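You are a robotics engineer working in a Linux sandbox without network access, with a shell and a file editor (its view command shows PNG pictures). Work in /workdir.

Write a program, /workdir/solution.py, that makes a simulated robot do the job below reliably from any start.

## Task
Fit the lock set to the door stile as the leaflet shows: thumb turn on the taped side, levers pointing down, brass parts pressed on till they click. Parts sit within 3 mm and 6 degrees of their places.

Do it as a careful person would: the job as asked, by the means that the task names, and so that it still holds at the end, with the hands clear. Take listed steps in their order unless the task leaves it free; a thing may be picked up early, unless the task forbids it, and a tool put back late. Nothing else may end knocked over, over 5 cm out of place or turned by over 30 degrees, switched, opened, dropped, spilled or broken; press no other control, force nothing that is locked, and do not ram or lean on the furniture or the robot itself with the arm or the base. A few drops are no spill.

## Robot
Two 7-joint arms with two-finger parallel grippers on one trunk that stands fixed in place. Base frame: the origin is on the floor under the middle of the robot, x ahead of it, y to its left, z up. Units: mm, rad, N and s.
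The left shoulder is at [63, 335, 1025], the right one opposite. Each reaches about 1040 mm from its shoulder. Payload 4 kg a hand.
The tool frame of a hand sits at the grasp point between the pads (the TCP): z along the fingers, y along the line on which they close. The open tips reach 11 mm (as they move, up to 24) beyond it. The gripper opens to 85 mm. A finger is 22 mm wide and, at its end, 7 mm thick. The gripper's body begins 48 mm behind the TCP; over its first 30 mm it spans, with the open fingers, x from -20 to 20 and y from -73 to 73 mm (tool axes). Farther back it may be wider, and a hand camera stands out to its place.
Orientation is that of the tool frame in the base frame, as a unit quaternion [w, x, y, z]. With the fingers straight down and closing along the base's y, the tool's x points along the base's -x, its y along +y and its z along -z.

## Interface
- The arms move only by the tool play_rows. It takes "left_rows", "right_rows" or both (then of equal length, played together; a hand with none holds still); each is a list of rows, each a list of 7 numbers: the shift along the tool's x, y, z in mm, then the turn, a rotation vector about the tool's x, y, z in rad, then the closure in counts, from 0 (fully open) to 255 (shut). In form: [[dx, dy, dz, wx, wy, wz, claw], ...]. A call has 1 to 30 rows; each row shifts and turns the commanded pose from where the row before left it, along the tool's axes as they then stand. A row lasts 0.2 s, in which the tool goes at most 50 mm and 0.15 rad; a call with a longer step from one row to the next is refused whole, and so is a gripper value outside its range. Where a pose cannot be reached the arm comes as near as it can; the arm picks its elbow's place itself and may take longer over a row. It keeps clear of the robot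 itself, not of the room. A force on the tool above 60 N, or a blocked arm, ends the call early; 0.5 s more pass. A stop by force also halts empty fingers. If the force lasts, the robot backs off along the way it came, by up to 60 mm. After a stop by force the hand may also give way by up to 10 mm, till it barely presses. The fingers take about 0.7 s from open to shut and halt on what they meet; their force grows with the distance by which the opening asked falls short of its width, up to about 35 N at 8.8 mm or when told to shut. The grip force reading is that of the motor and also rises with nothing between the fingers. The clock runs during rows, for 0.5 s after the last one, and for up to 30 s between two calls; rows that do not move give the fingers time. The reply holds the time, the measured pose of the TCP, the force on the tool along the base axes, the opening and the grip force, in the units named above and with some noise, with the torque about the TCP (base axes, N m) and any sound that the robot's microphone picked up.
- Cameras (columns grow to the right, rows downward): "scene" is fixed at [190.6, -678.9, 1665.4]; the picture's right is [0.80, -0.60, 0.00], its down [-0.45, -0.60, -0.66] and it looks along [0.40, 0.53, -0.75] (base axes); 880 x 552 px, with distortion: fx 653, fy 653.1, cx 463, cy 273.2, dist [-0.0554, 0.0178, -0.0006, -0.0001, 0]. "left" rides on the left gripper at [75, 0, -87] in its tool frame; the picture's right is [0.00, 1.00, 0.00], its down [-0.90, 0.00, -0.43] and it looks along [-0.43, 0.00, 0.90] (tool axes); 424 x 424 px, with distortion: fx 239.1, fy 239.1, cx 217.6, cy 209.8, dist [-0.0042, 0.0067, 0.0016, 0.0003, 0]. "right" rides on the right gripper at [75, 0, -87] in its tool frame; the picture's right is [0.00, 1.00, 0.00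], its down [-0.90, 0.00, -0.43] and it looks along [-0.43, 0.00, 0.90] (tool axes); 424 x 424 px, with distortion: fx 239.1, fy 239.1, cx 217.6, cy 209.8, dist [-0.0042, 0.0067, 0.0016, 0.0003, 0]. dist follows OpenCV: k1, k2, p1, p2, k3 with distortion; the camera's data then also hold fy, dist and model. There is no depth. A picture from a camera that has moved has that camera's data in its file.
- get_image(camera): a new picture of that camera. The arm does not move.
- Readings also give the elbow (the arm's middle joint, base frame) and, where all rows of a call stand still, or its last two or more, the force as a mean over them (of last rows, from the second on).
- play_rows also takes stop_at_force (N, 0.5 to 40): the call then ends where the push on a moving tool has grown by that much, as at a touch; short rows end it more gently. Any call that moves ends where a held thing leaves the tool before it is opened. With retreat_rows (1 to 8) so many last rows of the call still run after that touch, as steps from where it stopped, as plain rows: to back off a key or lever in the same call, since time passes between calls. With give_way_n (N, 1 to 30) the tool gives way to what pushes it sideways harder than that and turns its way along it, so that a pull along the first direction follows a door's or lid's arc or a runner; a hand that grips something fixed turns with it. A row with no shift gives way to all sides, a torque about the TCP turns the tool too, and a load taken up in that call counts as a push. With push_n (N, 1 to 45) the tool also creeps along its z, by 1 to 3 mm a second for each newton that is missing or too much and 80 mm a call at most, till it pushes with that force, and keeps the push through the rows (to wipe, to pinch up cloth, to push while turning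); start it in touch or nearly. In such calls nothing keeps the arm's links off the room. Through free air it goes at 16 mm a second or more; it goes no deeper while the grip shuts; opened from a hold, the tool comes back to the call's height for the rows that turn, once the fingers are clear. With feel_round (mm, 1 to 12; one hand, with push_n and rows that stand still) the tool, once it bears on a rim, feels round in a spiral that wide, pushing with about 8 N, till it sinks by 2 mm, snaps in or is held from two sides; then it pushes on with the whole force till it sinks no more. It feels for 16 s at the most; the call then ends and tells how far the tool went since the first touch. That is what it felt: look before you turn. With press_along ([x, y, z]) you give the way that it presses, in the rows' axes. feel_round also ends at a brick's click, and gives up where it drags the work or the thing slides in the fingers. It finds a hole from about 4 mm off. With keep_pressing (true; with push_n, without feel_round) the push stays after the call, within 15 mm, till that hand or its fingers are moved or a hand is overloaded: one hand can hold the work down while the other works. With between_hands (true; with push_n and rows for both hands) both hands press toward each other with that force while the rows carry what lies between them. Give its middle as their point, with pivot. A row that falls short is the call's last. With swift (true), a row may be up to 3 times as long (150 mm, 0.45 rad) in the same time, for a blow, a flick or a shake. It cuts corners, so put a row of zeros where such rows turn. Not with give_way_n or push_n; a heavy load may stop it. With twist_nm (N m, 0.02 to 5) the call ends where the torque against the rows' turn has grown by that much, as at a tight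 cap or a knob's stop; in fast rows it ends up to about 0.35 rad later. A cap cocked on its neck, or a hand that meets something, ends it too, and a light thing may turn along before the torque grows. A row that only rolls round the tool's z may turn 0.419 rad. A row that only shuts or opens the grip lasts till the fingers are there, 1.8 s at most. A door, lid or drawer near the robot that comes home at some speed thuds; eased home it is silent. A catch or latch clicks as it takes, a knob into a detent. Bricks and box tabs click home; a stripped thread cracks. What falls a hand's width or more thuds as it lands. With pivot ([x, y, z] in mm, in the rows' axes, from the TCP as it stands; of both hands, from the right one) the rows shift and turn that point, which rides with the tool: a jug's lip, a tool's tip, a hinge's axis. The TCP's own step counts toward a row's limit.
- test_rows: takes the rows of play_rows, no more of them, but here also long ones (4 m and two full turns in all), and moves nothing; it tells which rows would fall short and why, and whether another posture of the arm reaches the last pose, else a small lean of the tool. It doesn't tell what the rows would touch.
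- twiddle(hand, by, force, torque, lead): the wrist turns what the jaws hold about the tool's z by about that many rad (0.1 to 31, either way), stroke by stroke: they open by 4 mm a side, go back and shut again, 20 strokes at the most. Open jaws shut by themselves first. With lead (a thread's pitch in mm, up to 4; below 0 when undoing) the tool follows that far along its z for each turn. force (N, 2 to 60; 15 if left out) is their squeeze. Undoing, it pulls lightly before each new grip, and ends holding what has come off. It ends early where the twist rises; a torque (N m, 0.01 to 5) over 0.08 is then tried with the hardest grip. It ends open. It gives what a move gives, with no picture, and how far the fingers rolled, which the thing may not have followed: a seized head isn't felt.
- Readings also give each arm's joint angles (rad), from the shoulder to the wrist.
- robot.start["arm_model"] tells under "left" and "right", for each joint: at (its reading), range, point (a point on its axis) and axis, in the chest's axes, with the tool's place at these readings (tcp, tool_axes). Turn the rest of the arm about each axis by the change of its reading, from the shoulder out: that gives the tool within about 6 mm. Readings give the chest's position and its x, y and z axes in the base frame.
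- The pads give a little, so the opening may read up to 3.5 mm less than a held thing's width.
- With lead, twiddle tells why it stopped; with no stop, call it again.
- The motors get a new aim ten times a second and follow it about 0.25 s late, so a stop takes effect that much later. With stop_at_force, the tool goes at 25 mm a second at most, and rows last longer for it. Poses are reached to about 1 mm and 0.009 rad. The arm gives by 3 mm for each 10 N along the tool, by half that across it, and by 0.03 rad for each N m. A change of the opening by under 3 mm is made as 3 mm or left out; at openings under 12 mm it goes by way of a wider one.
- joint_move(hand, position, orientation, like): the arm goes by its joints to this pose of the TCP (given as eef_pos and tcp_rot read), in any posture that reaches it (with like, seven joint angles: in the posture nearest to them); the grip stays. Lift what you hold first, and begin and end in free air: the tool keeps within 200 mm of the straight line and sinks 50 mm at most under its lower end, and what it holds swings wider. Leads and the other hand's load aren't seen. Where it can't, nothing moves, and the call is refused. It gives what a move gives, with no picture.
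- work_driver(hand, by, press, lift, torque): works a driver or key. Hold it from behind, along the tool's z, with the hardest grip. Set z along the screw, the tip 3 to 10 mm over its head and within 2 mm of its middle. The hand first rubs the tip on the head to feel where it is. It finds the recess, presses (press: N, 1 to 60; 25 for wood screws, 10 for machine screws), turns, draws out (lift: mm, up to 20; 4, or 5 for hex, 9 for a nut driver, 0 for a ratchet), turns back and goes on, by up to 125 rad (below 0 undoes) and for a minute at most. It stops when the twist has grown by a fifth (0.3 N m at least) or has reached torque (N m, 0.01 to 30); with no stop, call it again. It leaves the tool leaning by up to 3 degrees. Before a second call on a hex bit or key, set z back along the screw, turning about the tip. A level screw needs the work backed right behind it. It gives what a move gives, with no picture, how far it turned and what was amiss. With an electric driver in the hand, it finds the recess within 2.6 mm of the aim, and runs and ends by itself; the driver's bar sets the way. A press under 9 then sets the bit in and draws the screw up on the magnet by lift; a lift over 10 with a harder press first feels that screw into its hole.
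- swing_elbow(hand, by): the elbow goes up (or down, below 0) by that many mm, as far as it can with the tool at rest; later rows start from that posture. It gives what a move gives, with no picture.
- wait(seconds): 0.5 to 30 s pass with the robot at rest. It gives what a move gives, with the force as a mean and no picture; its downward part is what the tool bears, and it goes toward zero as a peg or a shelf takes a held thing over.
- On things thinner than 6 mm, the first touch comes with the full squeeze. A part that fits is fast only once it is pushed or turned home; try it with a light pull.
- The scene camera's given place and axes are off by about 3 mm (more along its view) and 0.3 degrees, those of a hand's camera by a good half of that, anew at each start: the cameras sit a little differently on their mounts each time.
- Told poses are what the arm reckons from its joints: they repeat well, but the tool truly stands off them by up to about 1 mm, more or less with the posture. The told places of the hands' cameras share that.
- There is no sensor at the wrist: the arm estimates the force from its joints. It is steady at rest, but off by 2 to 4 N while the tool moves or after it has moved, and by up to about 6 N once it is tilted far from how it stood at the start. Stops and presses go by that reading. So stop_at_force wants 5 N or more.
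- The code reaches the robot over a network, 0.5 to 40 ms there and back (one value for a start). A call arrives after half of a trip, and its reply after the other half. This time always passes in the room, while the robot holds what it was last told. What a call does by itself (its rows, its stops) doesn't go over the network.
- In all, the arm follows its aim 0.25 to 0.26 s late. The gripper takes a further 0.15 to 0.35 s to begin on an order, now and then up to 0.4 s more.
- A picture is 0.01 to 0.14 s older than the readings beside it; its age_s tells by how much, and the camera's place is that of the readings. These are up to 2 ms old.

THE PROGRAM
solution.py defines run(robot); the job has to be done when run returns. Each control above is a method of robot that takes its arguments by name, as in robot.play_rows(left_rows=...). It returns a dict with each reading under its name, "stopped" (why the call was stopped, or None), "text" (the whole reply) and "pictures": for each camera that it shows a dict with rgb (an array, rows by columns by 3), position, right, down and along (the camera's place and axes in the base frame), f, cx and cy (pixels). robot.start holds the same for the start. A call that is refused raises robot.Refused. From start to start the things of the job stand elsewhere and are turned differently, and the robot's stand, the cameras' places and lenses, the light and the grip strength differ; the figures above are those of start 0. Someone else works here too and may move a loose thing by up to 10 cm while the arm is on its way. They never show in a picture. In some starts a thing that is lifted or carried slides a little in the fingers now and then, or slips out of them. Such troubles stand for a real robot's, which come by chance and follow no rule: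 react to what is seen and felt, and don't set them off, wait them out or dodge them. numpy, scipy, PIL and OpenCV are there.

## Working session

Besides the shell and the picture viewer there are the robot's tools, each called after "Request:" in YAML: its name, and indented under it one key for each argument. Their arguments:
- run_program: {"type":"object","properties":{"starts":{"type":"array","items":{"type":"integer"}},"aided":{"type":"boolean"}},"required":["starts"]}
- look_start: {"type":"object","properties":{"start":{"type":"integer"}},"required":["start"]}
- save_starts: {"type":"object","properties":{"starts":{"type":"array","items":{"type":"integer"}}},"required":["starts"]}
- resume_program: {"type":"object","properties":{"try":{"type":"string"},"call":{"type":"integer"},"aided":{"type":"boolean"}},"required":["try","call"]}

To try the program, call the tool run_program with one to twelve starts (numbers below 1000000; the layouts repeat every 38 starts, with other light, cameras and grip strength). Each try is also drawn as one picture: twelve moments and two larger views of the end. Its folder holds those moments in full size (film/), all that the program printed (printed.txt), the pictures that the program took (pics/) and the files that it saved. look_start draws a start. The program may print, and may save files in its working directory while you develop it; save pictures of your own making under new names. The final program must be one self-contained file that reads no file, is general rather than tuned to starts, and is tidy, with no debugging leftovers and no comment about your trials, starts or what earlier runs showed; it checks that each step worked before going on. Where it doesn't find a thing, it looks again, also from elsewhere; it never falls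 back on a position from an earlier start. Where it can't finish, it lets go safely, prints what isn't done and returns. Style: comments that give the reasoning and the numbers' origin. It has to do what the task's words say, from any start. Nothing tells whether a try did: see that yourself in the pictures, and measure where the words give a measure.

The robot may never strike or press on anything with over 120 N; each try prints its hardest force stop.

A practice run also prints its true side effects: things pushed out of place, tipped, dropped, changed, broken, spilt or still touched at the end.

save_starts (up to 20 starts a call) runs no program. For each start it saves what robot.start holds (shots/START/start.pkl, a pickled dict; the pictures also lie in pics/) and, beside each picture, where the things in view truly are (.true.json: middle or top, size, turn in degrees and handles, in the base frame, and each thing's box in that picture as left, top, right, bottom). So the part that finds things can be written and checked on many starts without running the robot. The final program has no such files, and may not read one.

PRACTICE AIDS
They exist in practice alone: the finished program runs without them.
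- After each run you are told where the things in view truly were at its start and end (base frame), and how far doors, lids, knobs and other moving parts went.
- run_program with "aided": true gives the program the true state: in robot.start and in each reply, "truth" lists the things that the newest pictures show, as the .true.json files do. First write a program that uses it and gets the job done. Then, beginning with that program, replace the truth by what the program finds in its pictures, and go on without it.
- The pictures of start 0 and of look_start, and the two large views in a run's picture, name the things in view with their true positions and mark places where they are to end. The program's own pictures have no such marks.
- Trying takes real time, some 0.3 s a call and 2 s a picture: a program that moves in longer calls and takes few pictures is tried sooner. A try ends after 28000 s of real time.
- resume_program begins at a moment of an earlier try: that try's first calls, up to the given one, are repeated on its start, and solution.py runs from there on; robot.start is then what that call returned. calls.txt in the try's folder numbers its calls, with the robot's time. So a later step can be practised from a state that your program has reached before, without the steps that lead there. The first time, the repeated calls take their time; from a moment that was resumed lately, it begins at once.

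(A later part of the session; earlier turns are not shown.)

```bash
cd /workdir; ls; ls src w runs; wc -l src/*
```

```text
__pycache__
pics
runs
shots
solution.py
src
start0
w
runs:
002_start1
004_start0
005_start0
006_start0
007_start0
008_start0
009_start0
010_start0

src:
a_geom.py
c_vision.py
d_models.py
e_arm.py

w:
base.py
build.sh
cal1.py
cal2.py
dev.py
e1.py
l.png
m.png
m2.png
mont.py
rel.py
st1.py
st2.py
stiles.pkl
stiles.py
stilexy.pkl
t.py
truth.py
vt.py
wall.py
x0.py
   71 src/a_geom.py
  265 src/c_vision.py
  102 src/d_models.py
  305 src/e_arm.py
  743 total
```

```bash
cd /workdir; cat src/a_geom.py src/c_vision.py src/d_models.py
```

```text
import cv2
import numpy as np
from scipy import ndimage
from scipy.spatial.distance import cdist
from scipy.spatial.transform import Rotation

# ---------------------------------------------------------------------------
# Geometry.  A pose is a 4 x 4 matrix; lengths are in mm, angles in rad.
# ---------------------------------------------------------------------------

X, Y, Z = np.eye(3)
DEG = np.pi / 180


def unit(v):
    v = np.asarray(v, float)
    return v / np.linalg.norm(v, axis=-1, keepdims=True)


def pose(at=(0, 0, 0), axes=None):
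    T = np.eye(4)
    T[:3, 3] = at
    if axes is not None:
        T[:3, :3] = axes
    return T


def shift(x=0.0, y=0.0, z=0.0):
    return pose((x, y, z))


def turn(axis, angle=1.0):
    return pose(axes=Rotation.from_rotvec(np.asarray(axis, float) * angle).as_matrix())


def aim(at, z, x):
    """The pose at `at` whose z axis is `z` and whose x axis lies nearest to `x`."""
    z = unit(z)
    x = unit(x - z * np.dot(x, z))
    return pose(at, np.column_stack([x, np.cross(z, x), z]))


def inv(T):
    return pose(-T[:3, :3].T @ T[:3, 3], T[:3, :3].T)


def apply(T, points):
    return np.asarray(points, float) @ T[:3, :3].T + T[:3, 3]


def rotvec(T):
    return Rotation.from_matrix(T[:3, :3]).as_rotvec()


def yaw_of(T):
    return np.arctan2(T[1, 0], T[0, 0])


def gap(A, B):
    """Distance and angle between two poses."""
    D = inv(A) @ B
    return np.linalg.norm(D[:3, 3]), np.linalg.norm(rotvec(D))


def blend(A, B, share):
    """The pose that lies `share` of the way from A to B."""
    T = A @ turn(rotvec(inv(A) @ B), share)
    T[:3, 3] += share * (B[:3, 3] - A[:3, 3])
    return T


# ---------------------------------------------------------------------------
# Seeing.  Things are modelled as boxes, rods and lines drawn on them; a pose is
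# measured by drawing the model's visible edges onto the edges in the pictures.
# ---------------------------------------------------------------------------

SKIN = 0.15  # solids are shrunk by this in sight tests, so that they don't hide their own edges


def line(a, b, step):
    """Points and tangents along a straight edge; its corners, which blur, are left out."""
    a, b = np.asarray(a, float), np.asarray(b, float)
    n = max(1, int(np.linalg.norm(b - a) / step))
    share = (np.arange(n) + 1.0) / (n + 1)
    return a + share[:, None] * (b - a), np.tile(unit(b - a), (n, 1))


def circle(frame, radius, step):
    """Points and tangents round the z axis of `frame`."""
    t = np.linspace(0, 2 * np.pi, max(12, int(2 * np.pi * radius / step)), endpoint=False)
    out = np.column_stack([np.cos(t), np.sin(t), 0 * t])
    return apply(frame, radius * out), np.cross(Z, out) @ frame[:3, :3].T


def slab(origin, way, low, high):
    """The stretch of each ray origin + t * way that lies between two parallel planes."""
    way = np.where(np.abs(way) < 1e-9, 1e-9, way)
    a, b = (low - origin) / way, (high - origin) / way
    return np.minimum(a, b), np.maximum(a, b)


class Box:
    def __init__(self, xs, ys, zs, frame=None, drawn=True):
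        self.low, self.high = np.sort(np.array([xs, ys, zs], float), axis=1).T
        self.frame = np.eye(4) if frame is None else frame
        self.drawn = drawn

    def edges(self, eye, step):
        corner = np.array([self.low, self.high])
        for i, j, k in ((0, 1, 2), (1, 2, 0), (2, 0, 1)):
            for m, n in ((0, 0), (0, 1), (1, 0), (1, 1)):
                ends = corner.copy()
                ends[:, j], ends[:, k] = corner[m, j], corner[n, k]
                yield line(*apply(self.frame, ends), step)

    def hides(self, eye, points, grow):
        eye, points = apply(inv(self.frame), eye), apply(inv(self.frame), points)
        near, far = slab(eye, points - eye, self.low - grow, self.high + grow)
        return np.maximum(near.max(-1), 0) < np.minimum(far.min(-1), 1)


class Rod:
    """A cylinder from a to b; `rims` tells which of its ends (0, 1) are sharp edges."""

    def __init__(self, a, b, radius, rims=(0, 1), drawn=True):
        way = np.subtract(b, a, dtype=float)
        self.frame = aim(a, way, np.eye(3)[np.argmin(np.abs(way))])
        self.length, self.radius, self.rims, self.drawn = np.linalg.norm(way), radius, rims, drawn

    def edges(self, eye, step):
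        for end in self.rims:
            yield circle(self.frame @ shift(z=end * self.length), self.radius, step)
        x, y, _ = apply(inv(self.frame), eye)
        if np.hypot(x, y) > self.radius:
            for side in (-1, 1):
                t = np.arctan2(y, x) + side * np.arccos(self.radius / np.hypot(x, y))
                foot = self.radius * np.array([np.cos(t), np.sin(t), 0])
                yield line(*apply(self.frame, [foot, foot + self.length * Z]), step)

    def hides(self, eye, points, grow):
        eye, points = apply(inv(self.frame), eye), apply(inv(self.frame), points)
        way = points - eye
        a = np.maximum((way[..., :2] ** 2).sum(-1), 1e-9)
        b = way[..., :2] @ eye[:2]
        root = np.sqrt(np.maximum(b * b - a * (eye[:2] @ eye[:2] - (self.radius + grow) ** 2), 0))
        near, far = slab(eye[2], way[..., 2], -grow, self.length + grow)
        near, far = np.maximum(near, (-b - root) / a), np.minimum(far, (-b + root) / a)
        return np.maximum(near, 0) < np.minimum(far, 1)


class Mark:
    """Edges without a body: the rim of a hole, the border of a tape."""

    drawn = True

    def hides(self, eye, points, grow):
        return np.zeros(points.shape[:-1], bool)


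class Ring(Mark):
    def __init__(self, at, axis, radius):
        self.frame, self.radius = aim(at, axis, np.eye(3)[np.argmin(np.abs(axis))]), radius

    def edges(self, eye, step):
        yield circle(self.frame, self.radius, step)


class Path(Mark):
    def __init__(self, *corners):
        self.corners = corners

    def edges(self, eye, step):
        for a, b in zip(self.corners, self.corners[1:]):
            yield line(a, b, step)


def window(xs, ys, z):
    """A level rectangle."""
    return Path(*[(xs[i], ys[j], z) for i, j in ((0, 0), (1, 0), (1, 1), (0, 1), (0, 0))])


def hidden(model, T, eye, points, grow=-SKIN):
    """Which of the points the model at pose T hides from the eye."""
    eye, points = apply(inv(T), eye), apply(inv(T), points)
    return np.any([solid.hides(eye, points, grow) for solid in model], axis=0)


class View:
    """A picture, its camera's pose (x right, y down, z ahead) and what stands in its way."""

    def __init__(self, picture, frame=None, screens=()):
        told = aim(picture["position"], picture["along"], np.array(picture["right"], float))
        self.frame = told if frame is None else frame
        self.eye = self.frame[:3, 3]
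        self.focal = np.array([picture["f"], picture.get("fy", picture["f"])])
        self.centre = np.array([picture["cx"], picture["cy"]])
        self.lens = np.array(picture.get("dist", np.zeros(5)), float)
        self.rgb = cv2.GaussianBlur(np.asarray(picture["rgb"], np.float32), (0, 0), 0.6)
        self.screens = list(screens)

    def project(self, points):
        """Pixels of base-frame points; what lies behind or far beside the camera lands outside."""
        q = apply(inv(self.frame), points)
        depth = np.maximum(q[..., 2], 1e-3)
        x, y = np.clip(q[..., 0] / depth, -2, 2), np.clip(q[..., 1] / depth, -2, 2)
        k1, k2, p1, p2, k3 = self.lens
        r = x * x + y * y
        bulge = 1 + r * (k1 + r * (k2 + r * k3))
        u = x * bulge + 2 * p1 * x * y + p2 * (r + 2 * x * x)
        v = y * bulge + 2 * p2 * x * y + p1 * (r + 2 * y * y)
        return np.stack([u, v], -1) * self.focal + self.centre

    def colours(self, pixels):
        pixels = np.asarray(pixels, np.float32)
        return cv2.remap(self.rgb, pixels[..., 0], pixels[..., 1], cv2.INTER_LINEAR,
                         borderMode=cv2.BORDER_REPLICATE)

    def sees(self, points, screens=()):
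        pixels = self.project(points)
        seen = np.all((pixels > 3) & (pixels < np.array(self.rgb.shape[1::-1]) - 4), axis=-1)
        for model, T in self.screens + list(screens):
            seen &= ~hidden(model, T, self.eye, points, grow=0.8)
        return seen


def outline(view, model, T, screens=(), spacing=3.0):
    """Points (about `spacing` px apart) and tangents on the edges of a model that a view shows."""
    eye = apply(inv(T), view.eye)
    step = spacing * np.linalg.norm(eye) / view.focal[0]
    drawn = [edge for solid in model if solid.drawn for edge in solid.edges(eye, step)]
    points = apply(T, np.vstack([edge[0] for edge in drawn]))
    tangents = np.vstack([edge[1] for edge in drawn]) @ T[:3, :3].T
    keep = view.sees(points, screens) & ~hidden(model, T, view.eye, points)
    # An edge seen nearly end on has no direction in the picture.
    keep &= np.abs((unit(points - view.eye) * tangents).sum(1)) < 0.97
    return points[keep], tangents[keep]


def clearness(contrast):
    """0 to 1.  A contrast of 0.1 is a plain edge, 0.03 is about the grain of a dim picture."""
    return contrast ** 2 / (contrast ** 2 + 0.1 ** 2)


def scan(model, T, views, changes, screens=()):
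    """Of the poses T @ change, the one whose outline lies best on the edges in the views."""
    changes, total = np.array(changes), np.zeros(len(changes))
    for view in views:
        points, tangents = outline(view, model, T, screens, spacing=4.0)
        if not len(points):
            continue
        moved = T @ changes @ inv(T)
        for first in range(0, len(moved), 500):
            R, t = moved[first:first + 500, :3, :3], moved[first:first + 500, None, :3, 3]
            at = points @ R.transpose(0, 2, 1) + t
            pixels = view.project(at)
            along = unit(view.project(at + 0.1 * tangents @ R.transpose(0, 2, 1)) - pixels + 1e-9)
            across = along[..., ::-1] * (1, -1)
            a, b = view.colours(pixels + across), view.colours(pixels - across)
            contrast = np.linalg.norm(a - b, axis=-1) / ((a + b).mean(-1) + 60)
            total[first:first + 500] += clearness(contrast).sum(1)
    return T @ changes[total.argmax()]


def spread(x=0.0, y=0.0, z=0.0, step=1.0, turns=(np.eye(4),)):
    """Changes for `scan`: a grid of shifts up to x, y, z either way, each with all the turns."""
    xs, ys, zs = [step * np.arange(-round(r / step), round(r / step) + 1) for r in (x, y, z)]
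    changes = np.tile(np.array(turns)[:, None], (1, len(xs) * len(ys) * len(zs), 1, 1))
    changes[..., :3, 3] += np.stack(np.meshgrid(xs, ys, zs), -1).reshape(-1, 3)
    return changes.reshape(-1, 4, 4)


class Trace:
    """A model's visible edge points in one view, with the picture's contrast across each."""

    PITCH = 0.5  # px between the samples across an edge

    def __init__(self, view, model, T, reach, screens=()):
        points, tangents = outline(view, model, T, screens)
        self.view, self.local, self.count = view, apply(inv(T), points), len(points)
        if not self.count:
            return
        self.pixels = view.project(points)
        along = unit(view.project(points + 0.1 * tangents) - self.pixels)
        self.normals = along[:, ::-1] * (1, -1)
        across = np.arange(-reach - 1, reach + 1.01, self.PITCH)
        rows = self.pixels[:, None] + across[:, None] * self.normals[:, None]
        profile = np.mean([view.colours(rows + k * along[:, None]) for k in (-1, 0, 1)], axis=0)
        # Contrast: the change of colour per pixel as a share of the brightness round the edge.
        level = profile.mean((1, 2))[:, None] + 30
        contrast = np.linalg.norm(profile[:, 2:] - profile[:, :-2], axis=2) / level
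        before, here, after = contrast[:, :-2], contrast[:, 1:-1], contrast[:, 2:]
        peak = (here >= before) & (here > after)
        self.contrast = np.where(peak, here, 0)
        bend = np.where(peak, before - 2 * here + after, -1)
        self.offsets = across[2:-2] + self.PITCH * np.where(peak, (before - after) / (2 * bend), 0)

    def match(self, T, width):
        """Per point: px to the best edge within about `width`, a weight, and px per mm of shift."""
        points = apply(T, self.local)
        pixels = self.view.project(points)
        misses = self.offsets - ((pixels - self.pixels) * self.normals).sum(1)[:, None]
        merit = clearness(self.contrast) * np.exp(-0.5 * (misses / width) ** 2)
        best = np.arange(self.count), merit.argmax(1)
        slopes = [((self.view.project(points + 0.1 * e) - pixels) * self.normals).sum(1) / 0.1 for e in (X, Y, Z)]
        return misses[best], merit[best], np.column_stack(slopes)


def fit(model, T, views, slack, reach=6.0, screens=()):
    """Refine the pose T of a model on the views.

    `slack` holds how far the pose may be off, along and about its own axes (mm, degrees), and
    `reach` how far (px) from the drawn edges the real ones are sought.  Returns the pose and the
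    share of the model's visible outline that lies on an edge.
    """
    start, stiffness = T, 1 / np.maximum(np.multiply(slack, [1, 1, 1, DEG, DEG, DEG]), 1e-6) ** 2
    widths = [w for w in (12.0, 8.0, 5.0, 3.0, 2.0, 1.3) if w < reach] + [0.8, 0.6]
    for width in widths:
        traces = [Trace(view, model, T, np.ceil(2 * width + 1), screens) for view in views]
        traces = [trace for trace in traces if trace.count]
        if sum(trace.count for trace in traces) < 12:
            return start, 0.0
        for _ in range(4):
            off = inv(start) @ T
            H, g = np.diag(stiffness), -stiffness * np.r_[off[:3, 3], rotvec(off)]
            for trace in traces:
                miss, weight, slopes = trace.match(T, width)
                slopes = slopes @ T[:3, :3]
                J = np.hstack([slopes, np.cross(trace.local, slopes)])
                # Neighbouring points share their errors, so each counts as if 1.5 widths unsure.
                weight = weight / (1.5 * width) ** 2
                H, g = H + J.T @ (weight[:, None] * J), g + J.T @ (weight * miss)
            step = np.linalg.solve(H, g)
            T = T @ shift(*step[:3]) @ turn(step[3:])
    return T, float(np.concatenate([trace.match(T, 0.8)[1] for trace in traces]).mean())


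# ---------------------------------------------------------------------------
# What the things look like.  Sizes were measured in calibrated pictures.
# ---------------------------------------------------------------------------

BENCH_Z = 740.0

# The hand camera in the tool frame, as specified; the real one sits 1 to 2 mm off.
MOUNT = aim((75.0, 0.0, -87.4), (-0.4301, 0.0, 0.9028), Y)

# Edges of one open finger and of the palm (tool frame), on which the camera is calibrated.
HAND_EDGES = [
    [(-10.84, 42.72, 5.92), (-10.71, 42.61, -24.88)], [(6.69, 42.76, 11.64), (-5.17, 42.65, 11.40)],
    [(11.28, 48.15, 7.95), (11.09, 41.88, 7.81)], [(10.92, 44.25, 6.15), (11.11, 44.11, -24.97)],
    [(11.08, 49.31, -1.50), (11.14, 49.21, -24.96)], [(11.12, 48.52, -26.05), (11.13, 44.20, -26.05)],
    [(17.60, 30.02, -48.12), (17.60, 20.65, -59.07)], [(11.56, 14.64, -48.88), (11.55, 7.81, -48.87)],
    [(11.09, 6.95, -48.82), (11.07, 0.44, -50.57)], [(11.10, 15.17, -49.10), (11.10, 15.17, -51.14)]]
OPEN_HAND = [Path(*np.multiply(edge, (1, side, 1))) for edge in HAND_EDGES for side in (1, -1)]


def tip_reach(width):
    """How far the finger tips stand beyond the TCP: they swing on 57 mm links, from 11 to 24 mm."""
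    return np.sqrt(57.15 ** 2 - (width / 2 - 4.9) ** 2) - 32.6


def hand_shape(width):
    """What the gripper hides from a camera at an opening."""
    half, tip = width / 2, tip_reach(width)
    parts = [Box((-12, 12), (-16, 16), (-90, -48)), Box((-15, 15), (-40, 40), (-90, -53))]
    for side in (1, -1):
        knuckle = np.array([0, side * (half + 7.8), tip - 44])
        link = aim(knuckle, (0, side * 12.7, -77) - knuckle, X)
        parts += [Box((-11, 11), (side * half, side * (half + 7)), (tip - 38, tip)),
                  Box((-8, 8), (side * (half + 6), side * (half + 14)), (tip - 38, tip - 5)),
                  Box((-18, 18), (-7, 7), (-7, 57), link),
                  Box((-14, 14), (side * (half + 10), side * 75), (-90, tip - 36))]
    return parts


def hand_balls(width):
    """The hand and wrist as balls (x, y, z, radius in the tool frame), for keeping clear."""
    half, tip = width / 2, tip_reach(width)
    balls = [(0, 0, z, 39) for z in (-125, -160, -195, -230, -265)]
    balls += [(80, 0, -98, 22), (-43, 0, -102, 23), (0, 0, -68, 20)]
    for side in (1, -1):
        balls += [(x, side * (half + 3.5), tip - z, 3.5) for x in (-7.5, 0, 7.5) for z in (3.5, 12, 22, 34)]
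        balls += [(0, side * (half + 7), tip - z, 8) for z in (13, 24, 34)]
        balls += [(x, side * (half + y), tip - 47, 9) for x in (-9, 9) for y in (8, 23)]
        balls += [(0, side * 58, -68 - 0.2 * width, 14), (0, side * 28, -80, 20), (57, side * 30, -158, 26)]
    return np.array(balls, float)


# The stile: origin in the middle of its top, x away from the taped end, the tape on the -y face.
HALF_THICK, BOSS_HEIGHT, BOSS_Z = 22.0, 7.0, -57.0
LEVER_X, TURN_X = -39.0, 39.0
BOSSES = {LEVER_X: (21.5, 6.8), TURN_X: (16.5, 4.9)}  # radius and bore radius
STILE_WOOD = [Box((-130, 130), (-22, 22), (-180, -6), drawn=False),
              window((-130, 130), (-22, 22), 0), window((-90.6, 90.6), (-12.5, 12.5), 0),
              Path((-124, -22, -105), (-124, -22, 0), (-124, -4, 0), (-98, -4, 0), (-98, -22, 0),
                   (-98, -22, -105), (-124, -22, -105))]
for _side in (1, -1):
    STILE_WOOD += [Box((-130, 130), (_side * 12.5, _side * 22), (-7, 0), drawn=False),
                   Box((_side * 90.6, _side * 130), (-22, 22), (-7, 0), drawn=False),
                   Path((-130, _side * 22, 0), (-130, _side * 22, -180)),
                   Path((130, _side * 22, 0), (130, _side * 22, -180))]
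MORTISE = [window((-62.4, 62.4), (-7.8, 7.8), -6)]


def seat(side, x):
    """The frame on a face (side 1 or -1) at a boss, in the stile's frame: z outward, x up."""
    return aim((x, side * HALF_THICK, BOSS_Z), side * Y, Z)


def boss(side, x):
    radius, bore = BOSSES[x]
    foot, face = apply(seat(side, x), [(0, 0, 0), (0, 0, BOSS_HEIGHT)])
    return [Rod(foot, face, radius, rims=(1,)), Ring(face, Y, bore)]


STILE = STILE_WOOD + MORTISE + [piece for s in (1, -1) for x in BOSSES for piece in boss(s, x)]

# Lock and faceplate: origin in the middle of the plate's top, x toward the dead bolt.
LOCK = [Box((-89.5, 89.5), (-11.8, 11.8), (-3, 0)), Box((22.8, 54.8), (-4.8, 4.8), (0, 20)),
        window((-49.5, -27.5), (-6, 6), 0), Box((-49.5, -27.5), (-6, 6), (0, 5), drawn=False),
        Box((-61, 61), (-7, 7), (-81, -3))]
FACEPLATE = [Box((-89.5, 89.5), (-12, 12), (-3, 0)),
             window((-50.2, -27.3), (-6.4, 6.4), 0), window((22.4, 55.5), (-5.1, 5.1), 0)]

# Spindles: origin in the middle, z along them.
LONG_SPINDLE = [Box((-4, 4), (-4, 4), (-52.5, 52.5))]
SHORT_SPINDLE = [Box((-3, 3), (-3, 3), (-36.5, 36.5))]

# Parts for the faces: origin in the middle of the back, z outward, x up once they are fitted.
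ROSE = [Rod((0, 0, 0), (0, 0, 9.4), 25.1), Ring((0, 0, 10), Z, 6.3)]
INDICATOR = [Rod((0, 0, 0), (0, 0, 9.2), 20.1), Rod((0, 0, 9), (0, 0, 20.6), 11.8, rims=(1,)),
             Ring((0, 0, 21), Z, 9.3)]
THUMB_TURN = [Rod((0, 0, 0), (0, 0, 9.2), 20.1), Rod((0, 0, 9), (0, 0, 18), 8, rims=(1,)),
              Box((-15, 15), (-3, 3), (18, 36.5))]
NECK = 48.2  # from the lever's socket to the axis of its handle
LEVER = [Rod((0, 0, 0), (0, 0, 38), 9.4, rims=(0,)), Rod((-11, 0, NECK), (-100, 0, NECK), 9.4, rims=(1,)),
         Rod((0, 0, 36), (-13, 0, NECK + 1), 9.4, drawn=False)]
```

```bash
cd /workdir; cat src/e_arm.py; cat w/x0.py w/e1.py w/build.sh
```

```text
# ---------------------------------------------------------------------------
# Moving.  The robot doesn't keep clear of the room, so postures are chosen here.
# ---------------------------------------------------------------------------

# Link lengths and joint ranges (less a margin) from the robot's arm model.
UPPER_ARM, FOREARM, HAND_LENGTH = 420.8, 314.4, 309.5
JOINT_RANGE = np.array([2.95, 2.1, 2.95, 2.45, 2.95, 1.97, 2.95])
OPEN = 85.0


class Trouble(Exception):
    """Something didn't go as planned; the message says what."""


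def distance(box, T, points):
    """How far points are from a box at pose T (negative inside)."""
    q = apply(inv(T @ box.frame), points)
    out = np.maximum(box.low - q, q - box.high)
    return np.linalg.norm(np.maximum(out, 0), axis=-1) + np.minimum(out.max(-1), 0)


def clearance(balls, obstacles):
    """The least gap between balls (..., n, 4) and obstacles, each a box with its pose."""
    gaps = [(distance(box, T, balls[..., :3]) - balls[..., 3]).min(-1) for box, T in obstacles]
    return np.min(gaps, axis=0)


def placed(T, balls):
    return np.column_stack([apply(T, balls[:, :3]), balls[:, 3]])


class Arm:
    def __init__(self, rig, name):
        self.rig, self.name = rig, name
        self.side = 1 if name == "left" else -1
        self.model, self.chest = rig.reading["arm_model"][name], np.array(rig.reading["chest position"])
        self.shoulder = self.chest + (60, self.side * 330, 0)
        # The two arms are mirror images: their roll joints count the opposite way.
        self.signs = np.array([-1, 1, 1, 1, 1, 1, 1]) if name == "left" else np.array([1, 1, -1, 1, -1, 1, -1])
        self.aimed = self.at  # rows add to the commanded pose, which isn't reported
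        self.claw = 0
        self.told_mount = self.mount = None
        self.load = np.zeros((0, 4))  # balls round what the hand holds, in the tool frame

    @property
    def at(self):
        w, x, y, z = self.rig.reading[self.name + "_tcp_rot"]
        return pose(self.rig.reading[self.name + "_eef_pos"], Rotation.from_quat([x, y, z, w]).as_matrix())

    @property
    def joints(self):
        return np.array(self.rig.reading[self.name + "_joint angles"])

    @property
    def width(self):
        return float(np.clip(self.rig.reading[self.name + "_gripper_width"], 0, OPEN))

    @property
    def force(self):
        return np.array(self.rig.reading[self.name + "_ft_force"])

    # -- kinematics --

    def chain(self, joints):
        """For rows of joint angles: a point on each joint's axis, the axes, and the tool's pose."""
        turned = np.atleast_2d(joints) - self.model["at"]
        R, t = np.tile(np.eye(3), (len(turned), 1, 1)), np.tile(self.chest, (len(turned), 1))
        points, axes = [], []
        for point, axis, angle in zip(np.array(self.model["point"]), unit(self.model["axis"]), turned.T):
            points.append(R @ point + t)
            axes.append(R @ axis)
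            R = R @ Rotation.from_rotvec(angle[:, None] * axis).as_matrix()
            t = points[-1] - R @ point
        tool = np.tile(np.eye(4), (len(turned), 1, 1))
        tool[:, :3, :3], tool[:, :3, 3] = R @ np.transpose(self.model["tool_axes"]), R @ self.model["tcp"] + t
        return np.stack(points, 1), np.stack(axes, 1), tool

    def follow(self, joints, T):
        """From each row of joint angles, the nearest that reaches T, and whether it does."""
        for _ in range(5):
            points, axes, tool = self.chain(joints)
            # Turns are weighed by 200 mm, so that they count about as much as shifts.
            J = np.dstack([np.cross(axes, tool[:, None, :3, 3] - points), 200 * axes])
            twist = Rotation.from_matrix(T[:3, :3] @ tool[:, :3, :3].transpose(0, 2, 1)).as_rotvec()
            miss = np.hstack([T[:3, 3] - tool[:, :3, 3], 200 * twist])
            pull = np.linalg.solve(J.transpose(0, 2, 1) @ J + 25 * np.eye(6), miss[..., None])
            joints = joints + np.clip((J @ pull)[..., 0], -0.4, 0.4)
        good = (np.linalg.norm(miss, axis=1) < 1) & np.all(np.abs(joints) < JOINT_RANGE, axis=1)
        return joints, good & (joints[:, 3] > 0.3)  # a straighter elbow leaves no reach to spare

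    def postures(self, T):
        """Joint angles that reach T, for elbow places from inboard over upright to level outboard.

        They are solved for an ideal shoulder, elbow and wrist, then refined on the arm's model.
        """
        span = apply(T, (0, 0, -HAND_LENGTH)) - self.shoulder
        length = np.linalg.norm(span)
        if not 260 < length < UPPER_ARM + FOREARM - 4:
            return np.zeros((0, 7))
        way, along = span / length, (UPPER_ARM ** 2 - FOREARM ** 2 + length ** 2) / (2 * length)
        up = unit(Z - way * way[2])
        swing = np.arange(-40, 91, 20)[:, None] * DEG
        elbow = along * way + np.sqrt(UPPER_ARM ** 2 - along ** 2) * (
            np.cos(swing) * up + np.sin(swing) * self.side * np.cross(up, way))
        upper, fore = unit(elbow), unit(span - elbow)
        hinge, bend = unit(np.cross(upper, fore)), np.arccos((upper * fore).sum(1))
        shoulders = roll_pitch_roll(np.stack([np.cross(hinge, upper), hinge, upper], -1))
        wrists = roll_pitch_roll(np.stack([np.cross(hinge, fore), hinge, fore], 1) @ (T[:3, :3] * (-1, -1, 1)))
        found = np.vstack([np.column_stack([s, bend, w]) for s in shoulders for w in wrists]) * self.signs
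        found, good = self.follow(found[np.abs(found[:, 0]) < 2.2], T)  # the shoulder faces the bench
        return found[good]

    def body(self, joints, carried):
        """Balls round the arm, and the `carried` ones (tool frame), for each row of joint angles."""
        points, _, tool = self.chain(joints)
        shoulder, elbow, wrist = points[:, 1:2], points[:, 3:4], points[:, 5:6]
        share = np.array([0.4, 0.6, 0.8, 1.0])[:, None]
        centres = [shoulder + share * (elbow - shoulder), elbow + share * (wrist - elbow),
                   tool[:, None, :3, 3] + carried[:, :3] @ tool[:, :3, :3].transpose(0, 2, 1)]
        radii = np.r_[55, 55, 62, 72, 50, 50, 52, 62, carried[:, 3]]
        return np.dstack([np.concatenate(centres, 1), np.tile(radii, (len(tool), 1))])

    def strain(self, joints):
        """How awkward postures are: near a joint's end, or with the wrist straight (singular)."""
        near_end = np.maximum(np.abs(joints) - (JOINT_RANGE - 0.35), 0)
        return 20 * (near_end ** 2).sum(1) + 20 * np.maximum(0.45 - np.abs(joints[:, 5]), 0) ** 2

    # -- orders --

    def play(self, rows, **options):
        """Play rows of six numbers; returns why they were stopped, or None."""
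        for first in range(0, len(rows), 30):
            part = [[float(v) for v in row] + [self.claw] for row in rows[first:first + 30]]
            stopped = self.rig.order("play_rows", **{self.name + "_rows": part}, **options)
            if stopped or "push_n" in options or "give_way_n" in options:
                self.aimed = self.at
                if stopped:
                    return stopped
            else:
                for row in part:
                    self.aimed = self.aimed @ shift(*row[:3]) @ turn(row[3:6])
        return None

    def glide(self, T, step=25.0, **options):
        """Go straight to T, by at most `step` mm and a like angle per row."""
        length, angle = gap(self.aimed, T)
        n = int(np.ceil(max(length / step, angle / (0.004 * step), 1)))
        poses = [blend(self.aimed, T, i / n) for i in range(n + 1)]
        moves = [inv(a) @ b for a, b in zip(poses, poses[1:])]
        return self.play([np.r_[move[:3, 3], rotvec(move)] for move in moves], **options)

    def rest(self, rows=2):
        """Stand still; the force reading is then a mean."""
        self.play(np.zeros((rows, 6)))

    def settle(self, T, tolerance=0.3, free=(), tries=8):
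        """Get the TCP to T; joint friction leaves it up to 1 mm off, differently at each nudge."""
        self.glide(T, step=15)
        for _ in range(tries):
            error = inv(self.at) @ T
            if np.linalg.norm(np.delete(error[:3, 3], free)) < tolerance and np.linalg.norm(rotvec(error)) < 0.004:
                return
            self.play([np.r_[0.8 * np.clip(error[:3, 3], -5, 5), 0.8 * np.clip(rotvec(error), -0.05, 0.05)], np.zeros(6)])
            self.aimed = T

    def open_to(self, width):
        """0 shuts the fingers with their full force."""
        self.claw = int(np.clip(round(255 * (1 - width / OPEN)), 0, 255))
        self.rest(1)

    def swing_to(self, T, joints, splits=3):
        """Go straight in joint space.  The robot refuses wide swings, so those go in halves."""
        path = self.chain(np.linspace(self.joints, joints, 9))[2]
        stray = path[:, :3, 3] - np.linspace(path[0, :3, 3], path[-1, :3, 3], 9)
        sink = min(path[0, 2, 3], path[-1, 2, 3]) - path[:, 2, 3].min()
        if not splits or (np.linalg.norm(stray, axis=1).max() < 150 and sink < 30):
            x, y, z, w = Rotation.from_matrix(T[:3, :3]).as_quat().tolist()
            try:
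                stopped = self.rig.order("joint_move", hand=self.name, position=T[:3, 3].tolist(),
                                         orientation=[w, x, y, z], like=joints.tolist())
            except self.rig.robot.Refused as refusal:
                if splits < 2:
                    raise Trouble(f"the {self.name} arm can't go there: {refusal}") from refusal
            else:
                self.aimed = self.at if stopped else T
                if stopped:
                    raise Trouble(f"the {self.name} arm was {stopped}")
                return
        self.swing_to(path[4], (self.joints + joints) / 2, splits - 1)
        self.swing_to(T, joints, splits - 1)

    # -- planning --

    def carried(self, width=None):
        return np.vstack([hand_balls(self.width if width is None else width), self.load])

    def room(self, joints, carried, with_other=True):
        """The least gap to the room, the robot's columns and the other arm, per row of joint angles."""
        balls = self.body(joints, carried)
        gaps = clearance(balls, self.rig.obstacles())
        others = np.array([[*(arm.shoulder - z * Z), 60] for arm in self.rig.arms for z in (0, 100, 200)])
        if with_other:
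            other = self.rig.other(self)
            others = np.vstack([others, other.body(other.joints, other.carried())[0]])
        apart = cdist(balls[:, 1:, :3].reshape(-1, 3), others[:, :3]) - others[:, 3]
        apart = apart.min(1).reshape(len(balls), -1) - balls[:, 1:, 3]
        return np.minimum(gaps, apart.min(1) - 10)

    def options(self, route, with_other=True):
        """Postures at the first pose from which the rest can be reached by straight moves, with costs."""
        first = joints = self.postures(route[0])
        cost = np.zeros(len(first))
        for T in route:
            if len(first):
                joints, good = self.follow(joints, T)
                room = self.room(joints, hand_balls(OPEN)[3:5], with_other)  # the arm and wrist alone
                cost = np.maximum(cost, self.strain(joints) + np.maximum(70 - room, 0) / 25)
                good &= room > 15
                first, joints, cost = first[good], joints[good], cost[good]
        return first, cost

    def travel(self, T, then=()):
        """Go to T through free air, in a posture that suits the straight moves to the poses `then`."""
        goals, cost = self.options([T, *then])
        if not len(goals):
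            raise Trouble(f"the {self.name} arm can't reach {np.round(T[:3, 3])}")
        start, carried = self.joints, self.carried()
        goals = goals[np.argsort(cost + 0.15 * np.abs(goals - start).sum(1))][:4]
        ends = self.room(np.vstack([start, goals]), carried)

        def clear(stops, least):
            """Whether a path keeps 30 mm off everything, or what its ends do where that is less."""
            path = np.vstack([np.linspace(a, b, 3 + int(np.abs(b - a).max() / 0.05)) for a, b in zip(stops, stops[1:])])
            if self.room(path[::6], carried).min() < min(least) - 3 and min(least) < 33:
                return False
            tcp = self.chain(path)[2][:, :3, 3]
            away = [np.linalg.norm(tcp - tcp[i], axis=1) for i in (0, -1)]
            need = np.minimum(30, np.minimum(least[0] - 3 + 0.1 * away[0], least[1] - 3 + 0.1 * away[1]))
            return np.all(self.room(path, carried) >= need)

        for goal, end in zip(goals, ends[1:]):
            if clear([start, goal], (ends[0], end)):
                return self.swing_to(T, goal)
        # No straight swing is clear: try stops on the way, the shortest detours first.
        chance = np.random.default_rng(0)
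        which = chance.integers(0, len(goals), 400)
        stops = start + chance.uniform(0.1, 0.9, (400, 1)) * (goals[which] - start)
        stops += chance.normal(size=(400, 7)) * chance.uniform(0.1, 0.7, (400, 1))
        stops[:, 1] -= np.sign(stops[:, 1]) * chance.uniform(0, 0.4, 400)  # a raised shoulder lifts the hand
        usable = np.all(np.abs(stops) < JOINT_RANGE, axis=1) & (stops[:, 3] > 0.3) & (self.room(stops, carried) > 50)
        detour = np.linalg.norm(stops - start, axis=1) + np.linalg.norm(stops - goals[which], axis=1) + 0.3 * which
        for i in [i for i in np.argsort(detour) if usable[i]][:80]:
            if clear([start, stops[i], goals[which[i]]], (ends[0], ends[1 + which[i]])):
                self.swing_to(self.chain(stops[i])[2][0], stops[i])
                return self.swing_to(T, goals[which[i]])
        raise Trouble(f"the {self.name} arm finds no clear way to {np.round(T[:3, 3])}")

    # -- the hand's camera --

    def calibrate(self, picture):
        """Find where the camera really sits from a picture of the open fingers."""
        self.told_mount = inv(self.at) @ View(picture).frame
        views = [View(picture, MOUNT)]
        T = scan(OPEN_HAND, np.eye(4), views, spread(4, 4, 7, step=0.5))
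        T, score = fit(OPEN_HAND, T, views, (1.5, 1.5, 2, 0.15, 0.15, 0.15), reach=2.5)
        self.mount = inv(T) @ MOUNT
        return score

    def look(self):
        picture = self.rig.picture(self.name)
        tool = View(picture).frame @ inv(self.told_mount)
        view = View(picture, tool @ self.mount, [(hand_shape(self.width), tool)])
        view.tool = tool
        return view


def roll_pitch_roll(R):
    """Both ways to write rotations as turns about z, y and z."""
    angles = np.column_stack([np.arctan2(R[:, 1, 2], R[:, 0, 2]), np.arccos(np.clip(R[:, 2, 2], -1, 1)),
                              np.arctan2(R[:, 2, 1], -R[:, 2, 0])])
    return angles, (angles * (1, -1, 1) + (0, np.pi, 0)) % (2 * np.pi) - np.pi


class Rig:
    """The robot with its newest readings."""

    def __init__(self, robot):
        self.robot, self.reading = robot, robot.start
        self.arms = self.left, self.right = Arm(self, "left"), Arm(self, "right")
        self.fixed = {"bench": [(Box((-2000, 2000), (-2000, 2000), (0, BENCH_Z)), np.eye(4))]}

    def other(self, arm):
        return self.right if arm is self.left else self.left

    def obstacles(self):
        return [obstacle for group in self.fixed.values() for obstacle in group]

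    def order(self, control, **arguments):
        self.reading = getattr(self.robot, control)(**arguments)
        return self.reading["stopped"]

    def picture(self, camera):
        return self.robot.get_image(camera=camera)["pictures"][camera]


import pickle, os
np.set_printoptions(precision=2,suppress=True,linewidth=160)
_order=Rig.order
def order(self,control,**a):
    st=_order(self,control,**a); self.n=getattr(self,'n',0)+1
    extra=[l for l in self.reading['text'].split('\n') if not l.startswith(('left_','right_','chest','time','left joints','right joints'))]
    if st or extra: print('  #',self.n,control,extra)
    return st
Rig.order=order
_pic=Rig.picture
def picture(self,c): self.n=getattr(self,'n',0)+1; return _pic(self,c)
Rig.picture=picture
ST=shift(670,-100,920)
OBS=[(Box((-250,450),(-675,675),(-300,-180)),ST),(Box((-130,130),(-22,22),(-180,0)),ST),(Box((-2000,2000),(-900,-700),(-900,900)),ST)]
def travel(arm,T,then=()):
    t=arm.rig.reading['time']; n=arm.rig.n; arm.travel(T,then); print('travel',arm.name,arm.joints,'calls',arm.rig.n-n,'dt',round(arm.rig.reading['time']-t,1))
def park(arm): travel(arm,pose((400,arm.side*380,1150),down(-arm.side*0.0+arm.side*0.5)[:3,:3]))
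def rep(arm,tag,T):
    D=inv(T)@arm.at; print(tag,'off',D[:3,3],rotvec(D)/DEG,'F',T[:3,:3].T@arm.force,'w',arm.width,'n',arm.rig.n)
def setup(robot):
    d=pickle.load(open('/workdir/shots/0/start.pkl','rb'))
    if 'arm_model' not in robot.start: robot.start['arm_model']=d['arm_model']
    rig=Rig(robot); rig.n=0; rig.fixed['s']=OBS
    r=rig.reading; rig.reading=d
    for a in(rig.left,rig.right): a.calibrate(d['pictures'][a.name])
    rig.reading=r
    for a in(rig.left,rig.right): a.claw=255 if r[a.name+'_gripper_force']>10 else int(round(255*(1-a.width/85)))
    return rig
def viewpose(target,axes,d):
    T=pose(axes=axes[:3,:3]); C=T@MOUNT; T[:3,3]=np.asarray(target)-C[:3,2]*d-C[:3,3]; return T
def down(yaw,tilt=0): return turn(Z,yaw)@aim((0,0,0),-Z,-X)@turn(Y,-tilt)
def grip_at(p,axes,width,over):
    T=pose(p,axes[:3,:3]); return T@shift(z=over-tip_reach(width))
def run(robot):
    rig=setup(robot); L,R=rig.left,rig.right
    park(R)
    LK=shift(538,296,829)@turn(Z,36*DEG)
    G=grip_at((41,0,7.5),down(np.pi,-35*DEG),10,0)
    travel(L,viewpose(ST[:3,3],down(np.pi,-35*DEG),230)); L.rest(); v=L.look()
    S,sc=fit(STILE,ST,[v],(2,2,1,.1,.1,1),reach=5); print('stile',S[:3,3],rotvec(S)/DEG,sc)
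    travel(L,viewpose(LK[:3,3],LK@G,190)); L.rest(); v=L.look()
    LK,sc=fit(LOCK,LK,[v],(2,2,.5,.1,.1,2),reach=5); print('lock',LK[:3,3],yaw_of(LK)/DEG,sc)
    L.open_to(30); L.glide(shift(z=40)@LK@G); L.settle(LK@G); rep(L,'at',LK@G); L.open_to(0); L.rest(); rep(L,'gripped',LK@G); H=inv(L.at)@LK
    L.glide(shift(z=130)@LK@G,step=12); L.rest(3); print('F',L.force); v=L.look()
    T,sc=fit(LOCK,v.tool@H,[v],(2,.3,2,.5,3,.5),reach=5); D=inv(v.tool@H)@T; print('inhand',D[:3,3],rotvec(D)/DEG,sc)
    L.glide(shift(z=220)@LK@G)
    P=S@shift(z=-3)
    travel(L,shift(z=125)@P@inv(H)); L.rest(3); v=L.look()
    T,sc=fit(LOCK,v.tool@H,[v],(2,.3,2,.5,3,.5),reach=5); D=inv(v.tool@H)@T; print('inhand',D[:3,3],rotvec(D)/DEG,sc)
    travel(R,viewpose(apply(P,(0,0,40)),aim((0,0,0),(0,1,-0.1),Z),260)); R.rest(); R.look()
    L.settle(shift(z=84)@P@inv(H)); L.rest(3); rep(L,'pre',P@inv(H)); L.look(); R.look()
    L.glide(shift(z=-2)@P@inv(H),step=5,stop_at_force=8); L.rest(3); rep(L,'in',P@inv(H)); R.look()
    L.open_to(30); L.glide(shift(z=60)@L.at); L.open_to(85); L.rest(); v=L.look()
    T,sc=fit(LOCK[:4],P,[v],(2,2,2,.5,.5,.5),reach=5); D=inv(P)@T; print('placed',D[:3,3],rotvec(D)/DEG,sc)
    park(L); print('STEP',rig.n)
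#!/bin/bash
# build.sh [experiment.py]: concatenates the sources, plus an experiment that overrides run()
cd /workdir; cat src/[a-z]_*.py "$@" > solution.py; python3 -m py_compile solution.py
```

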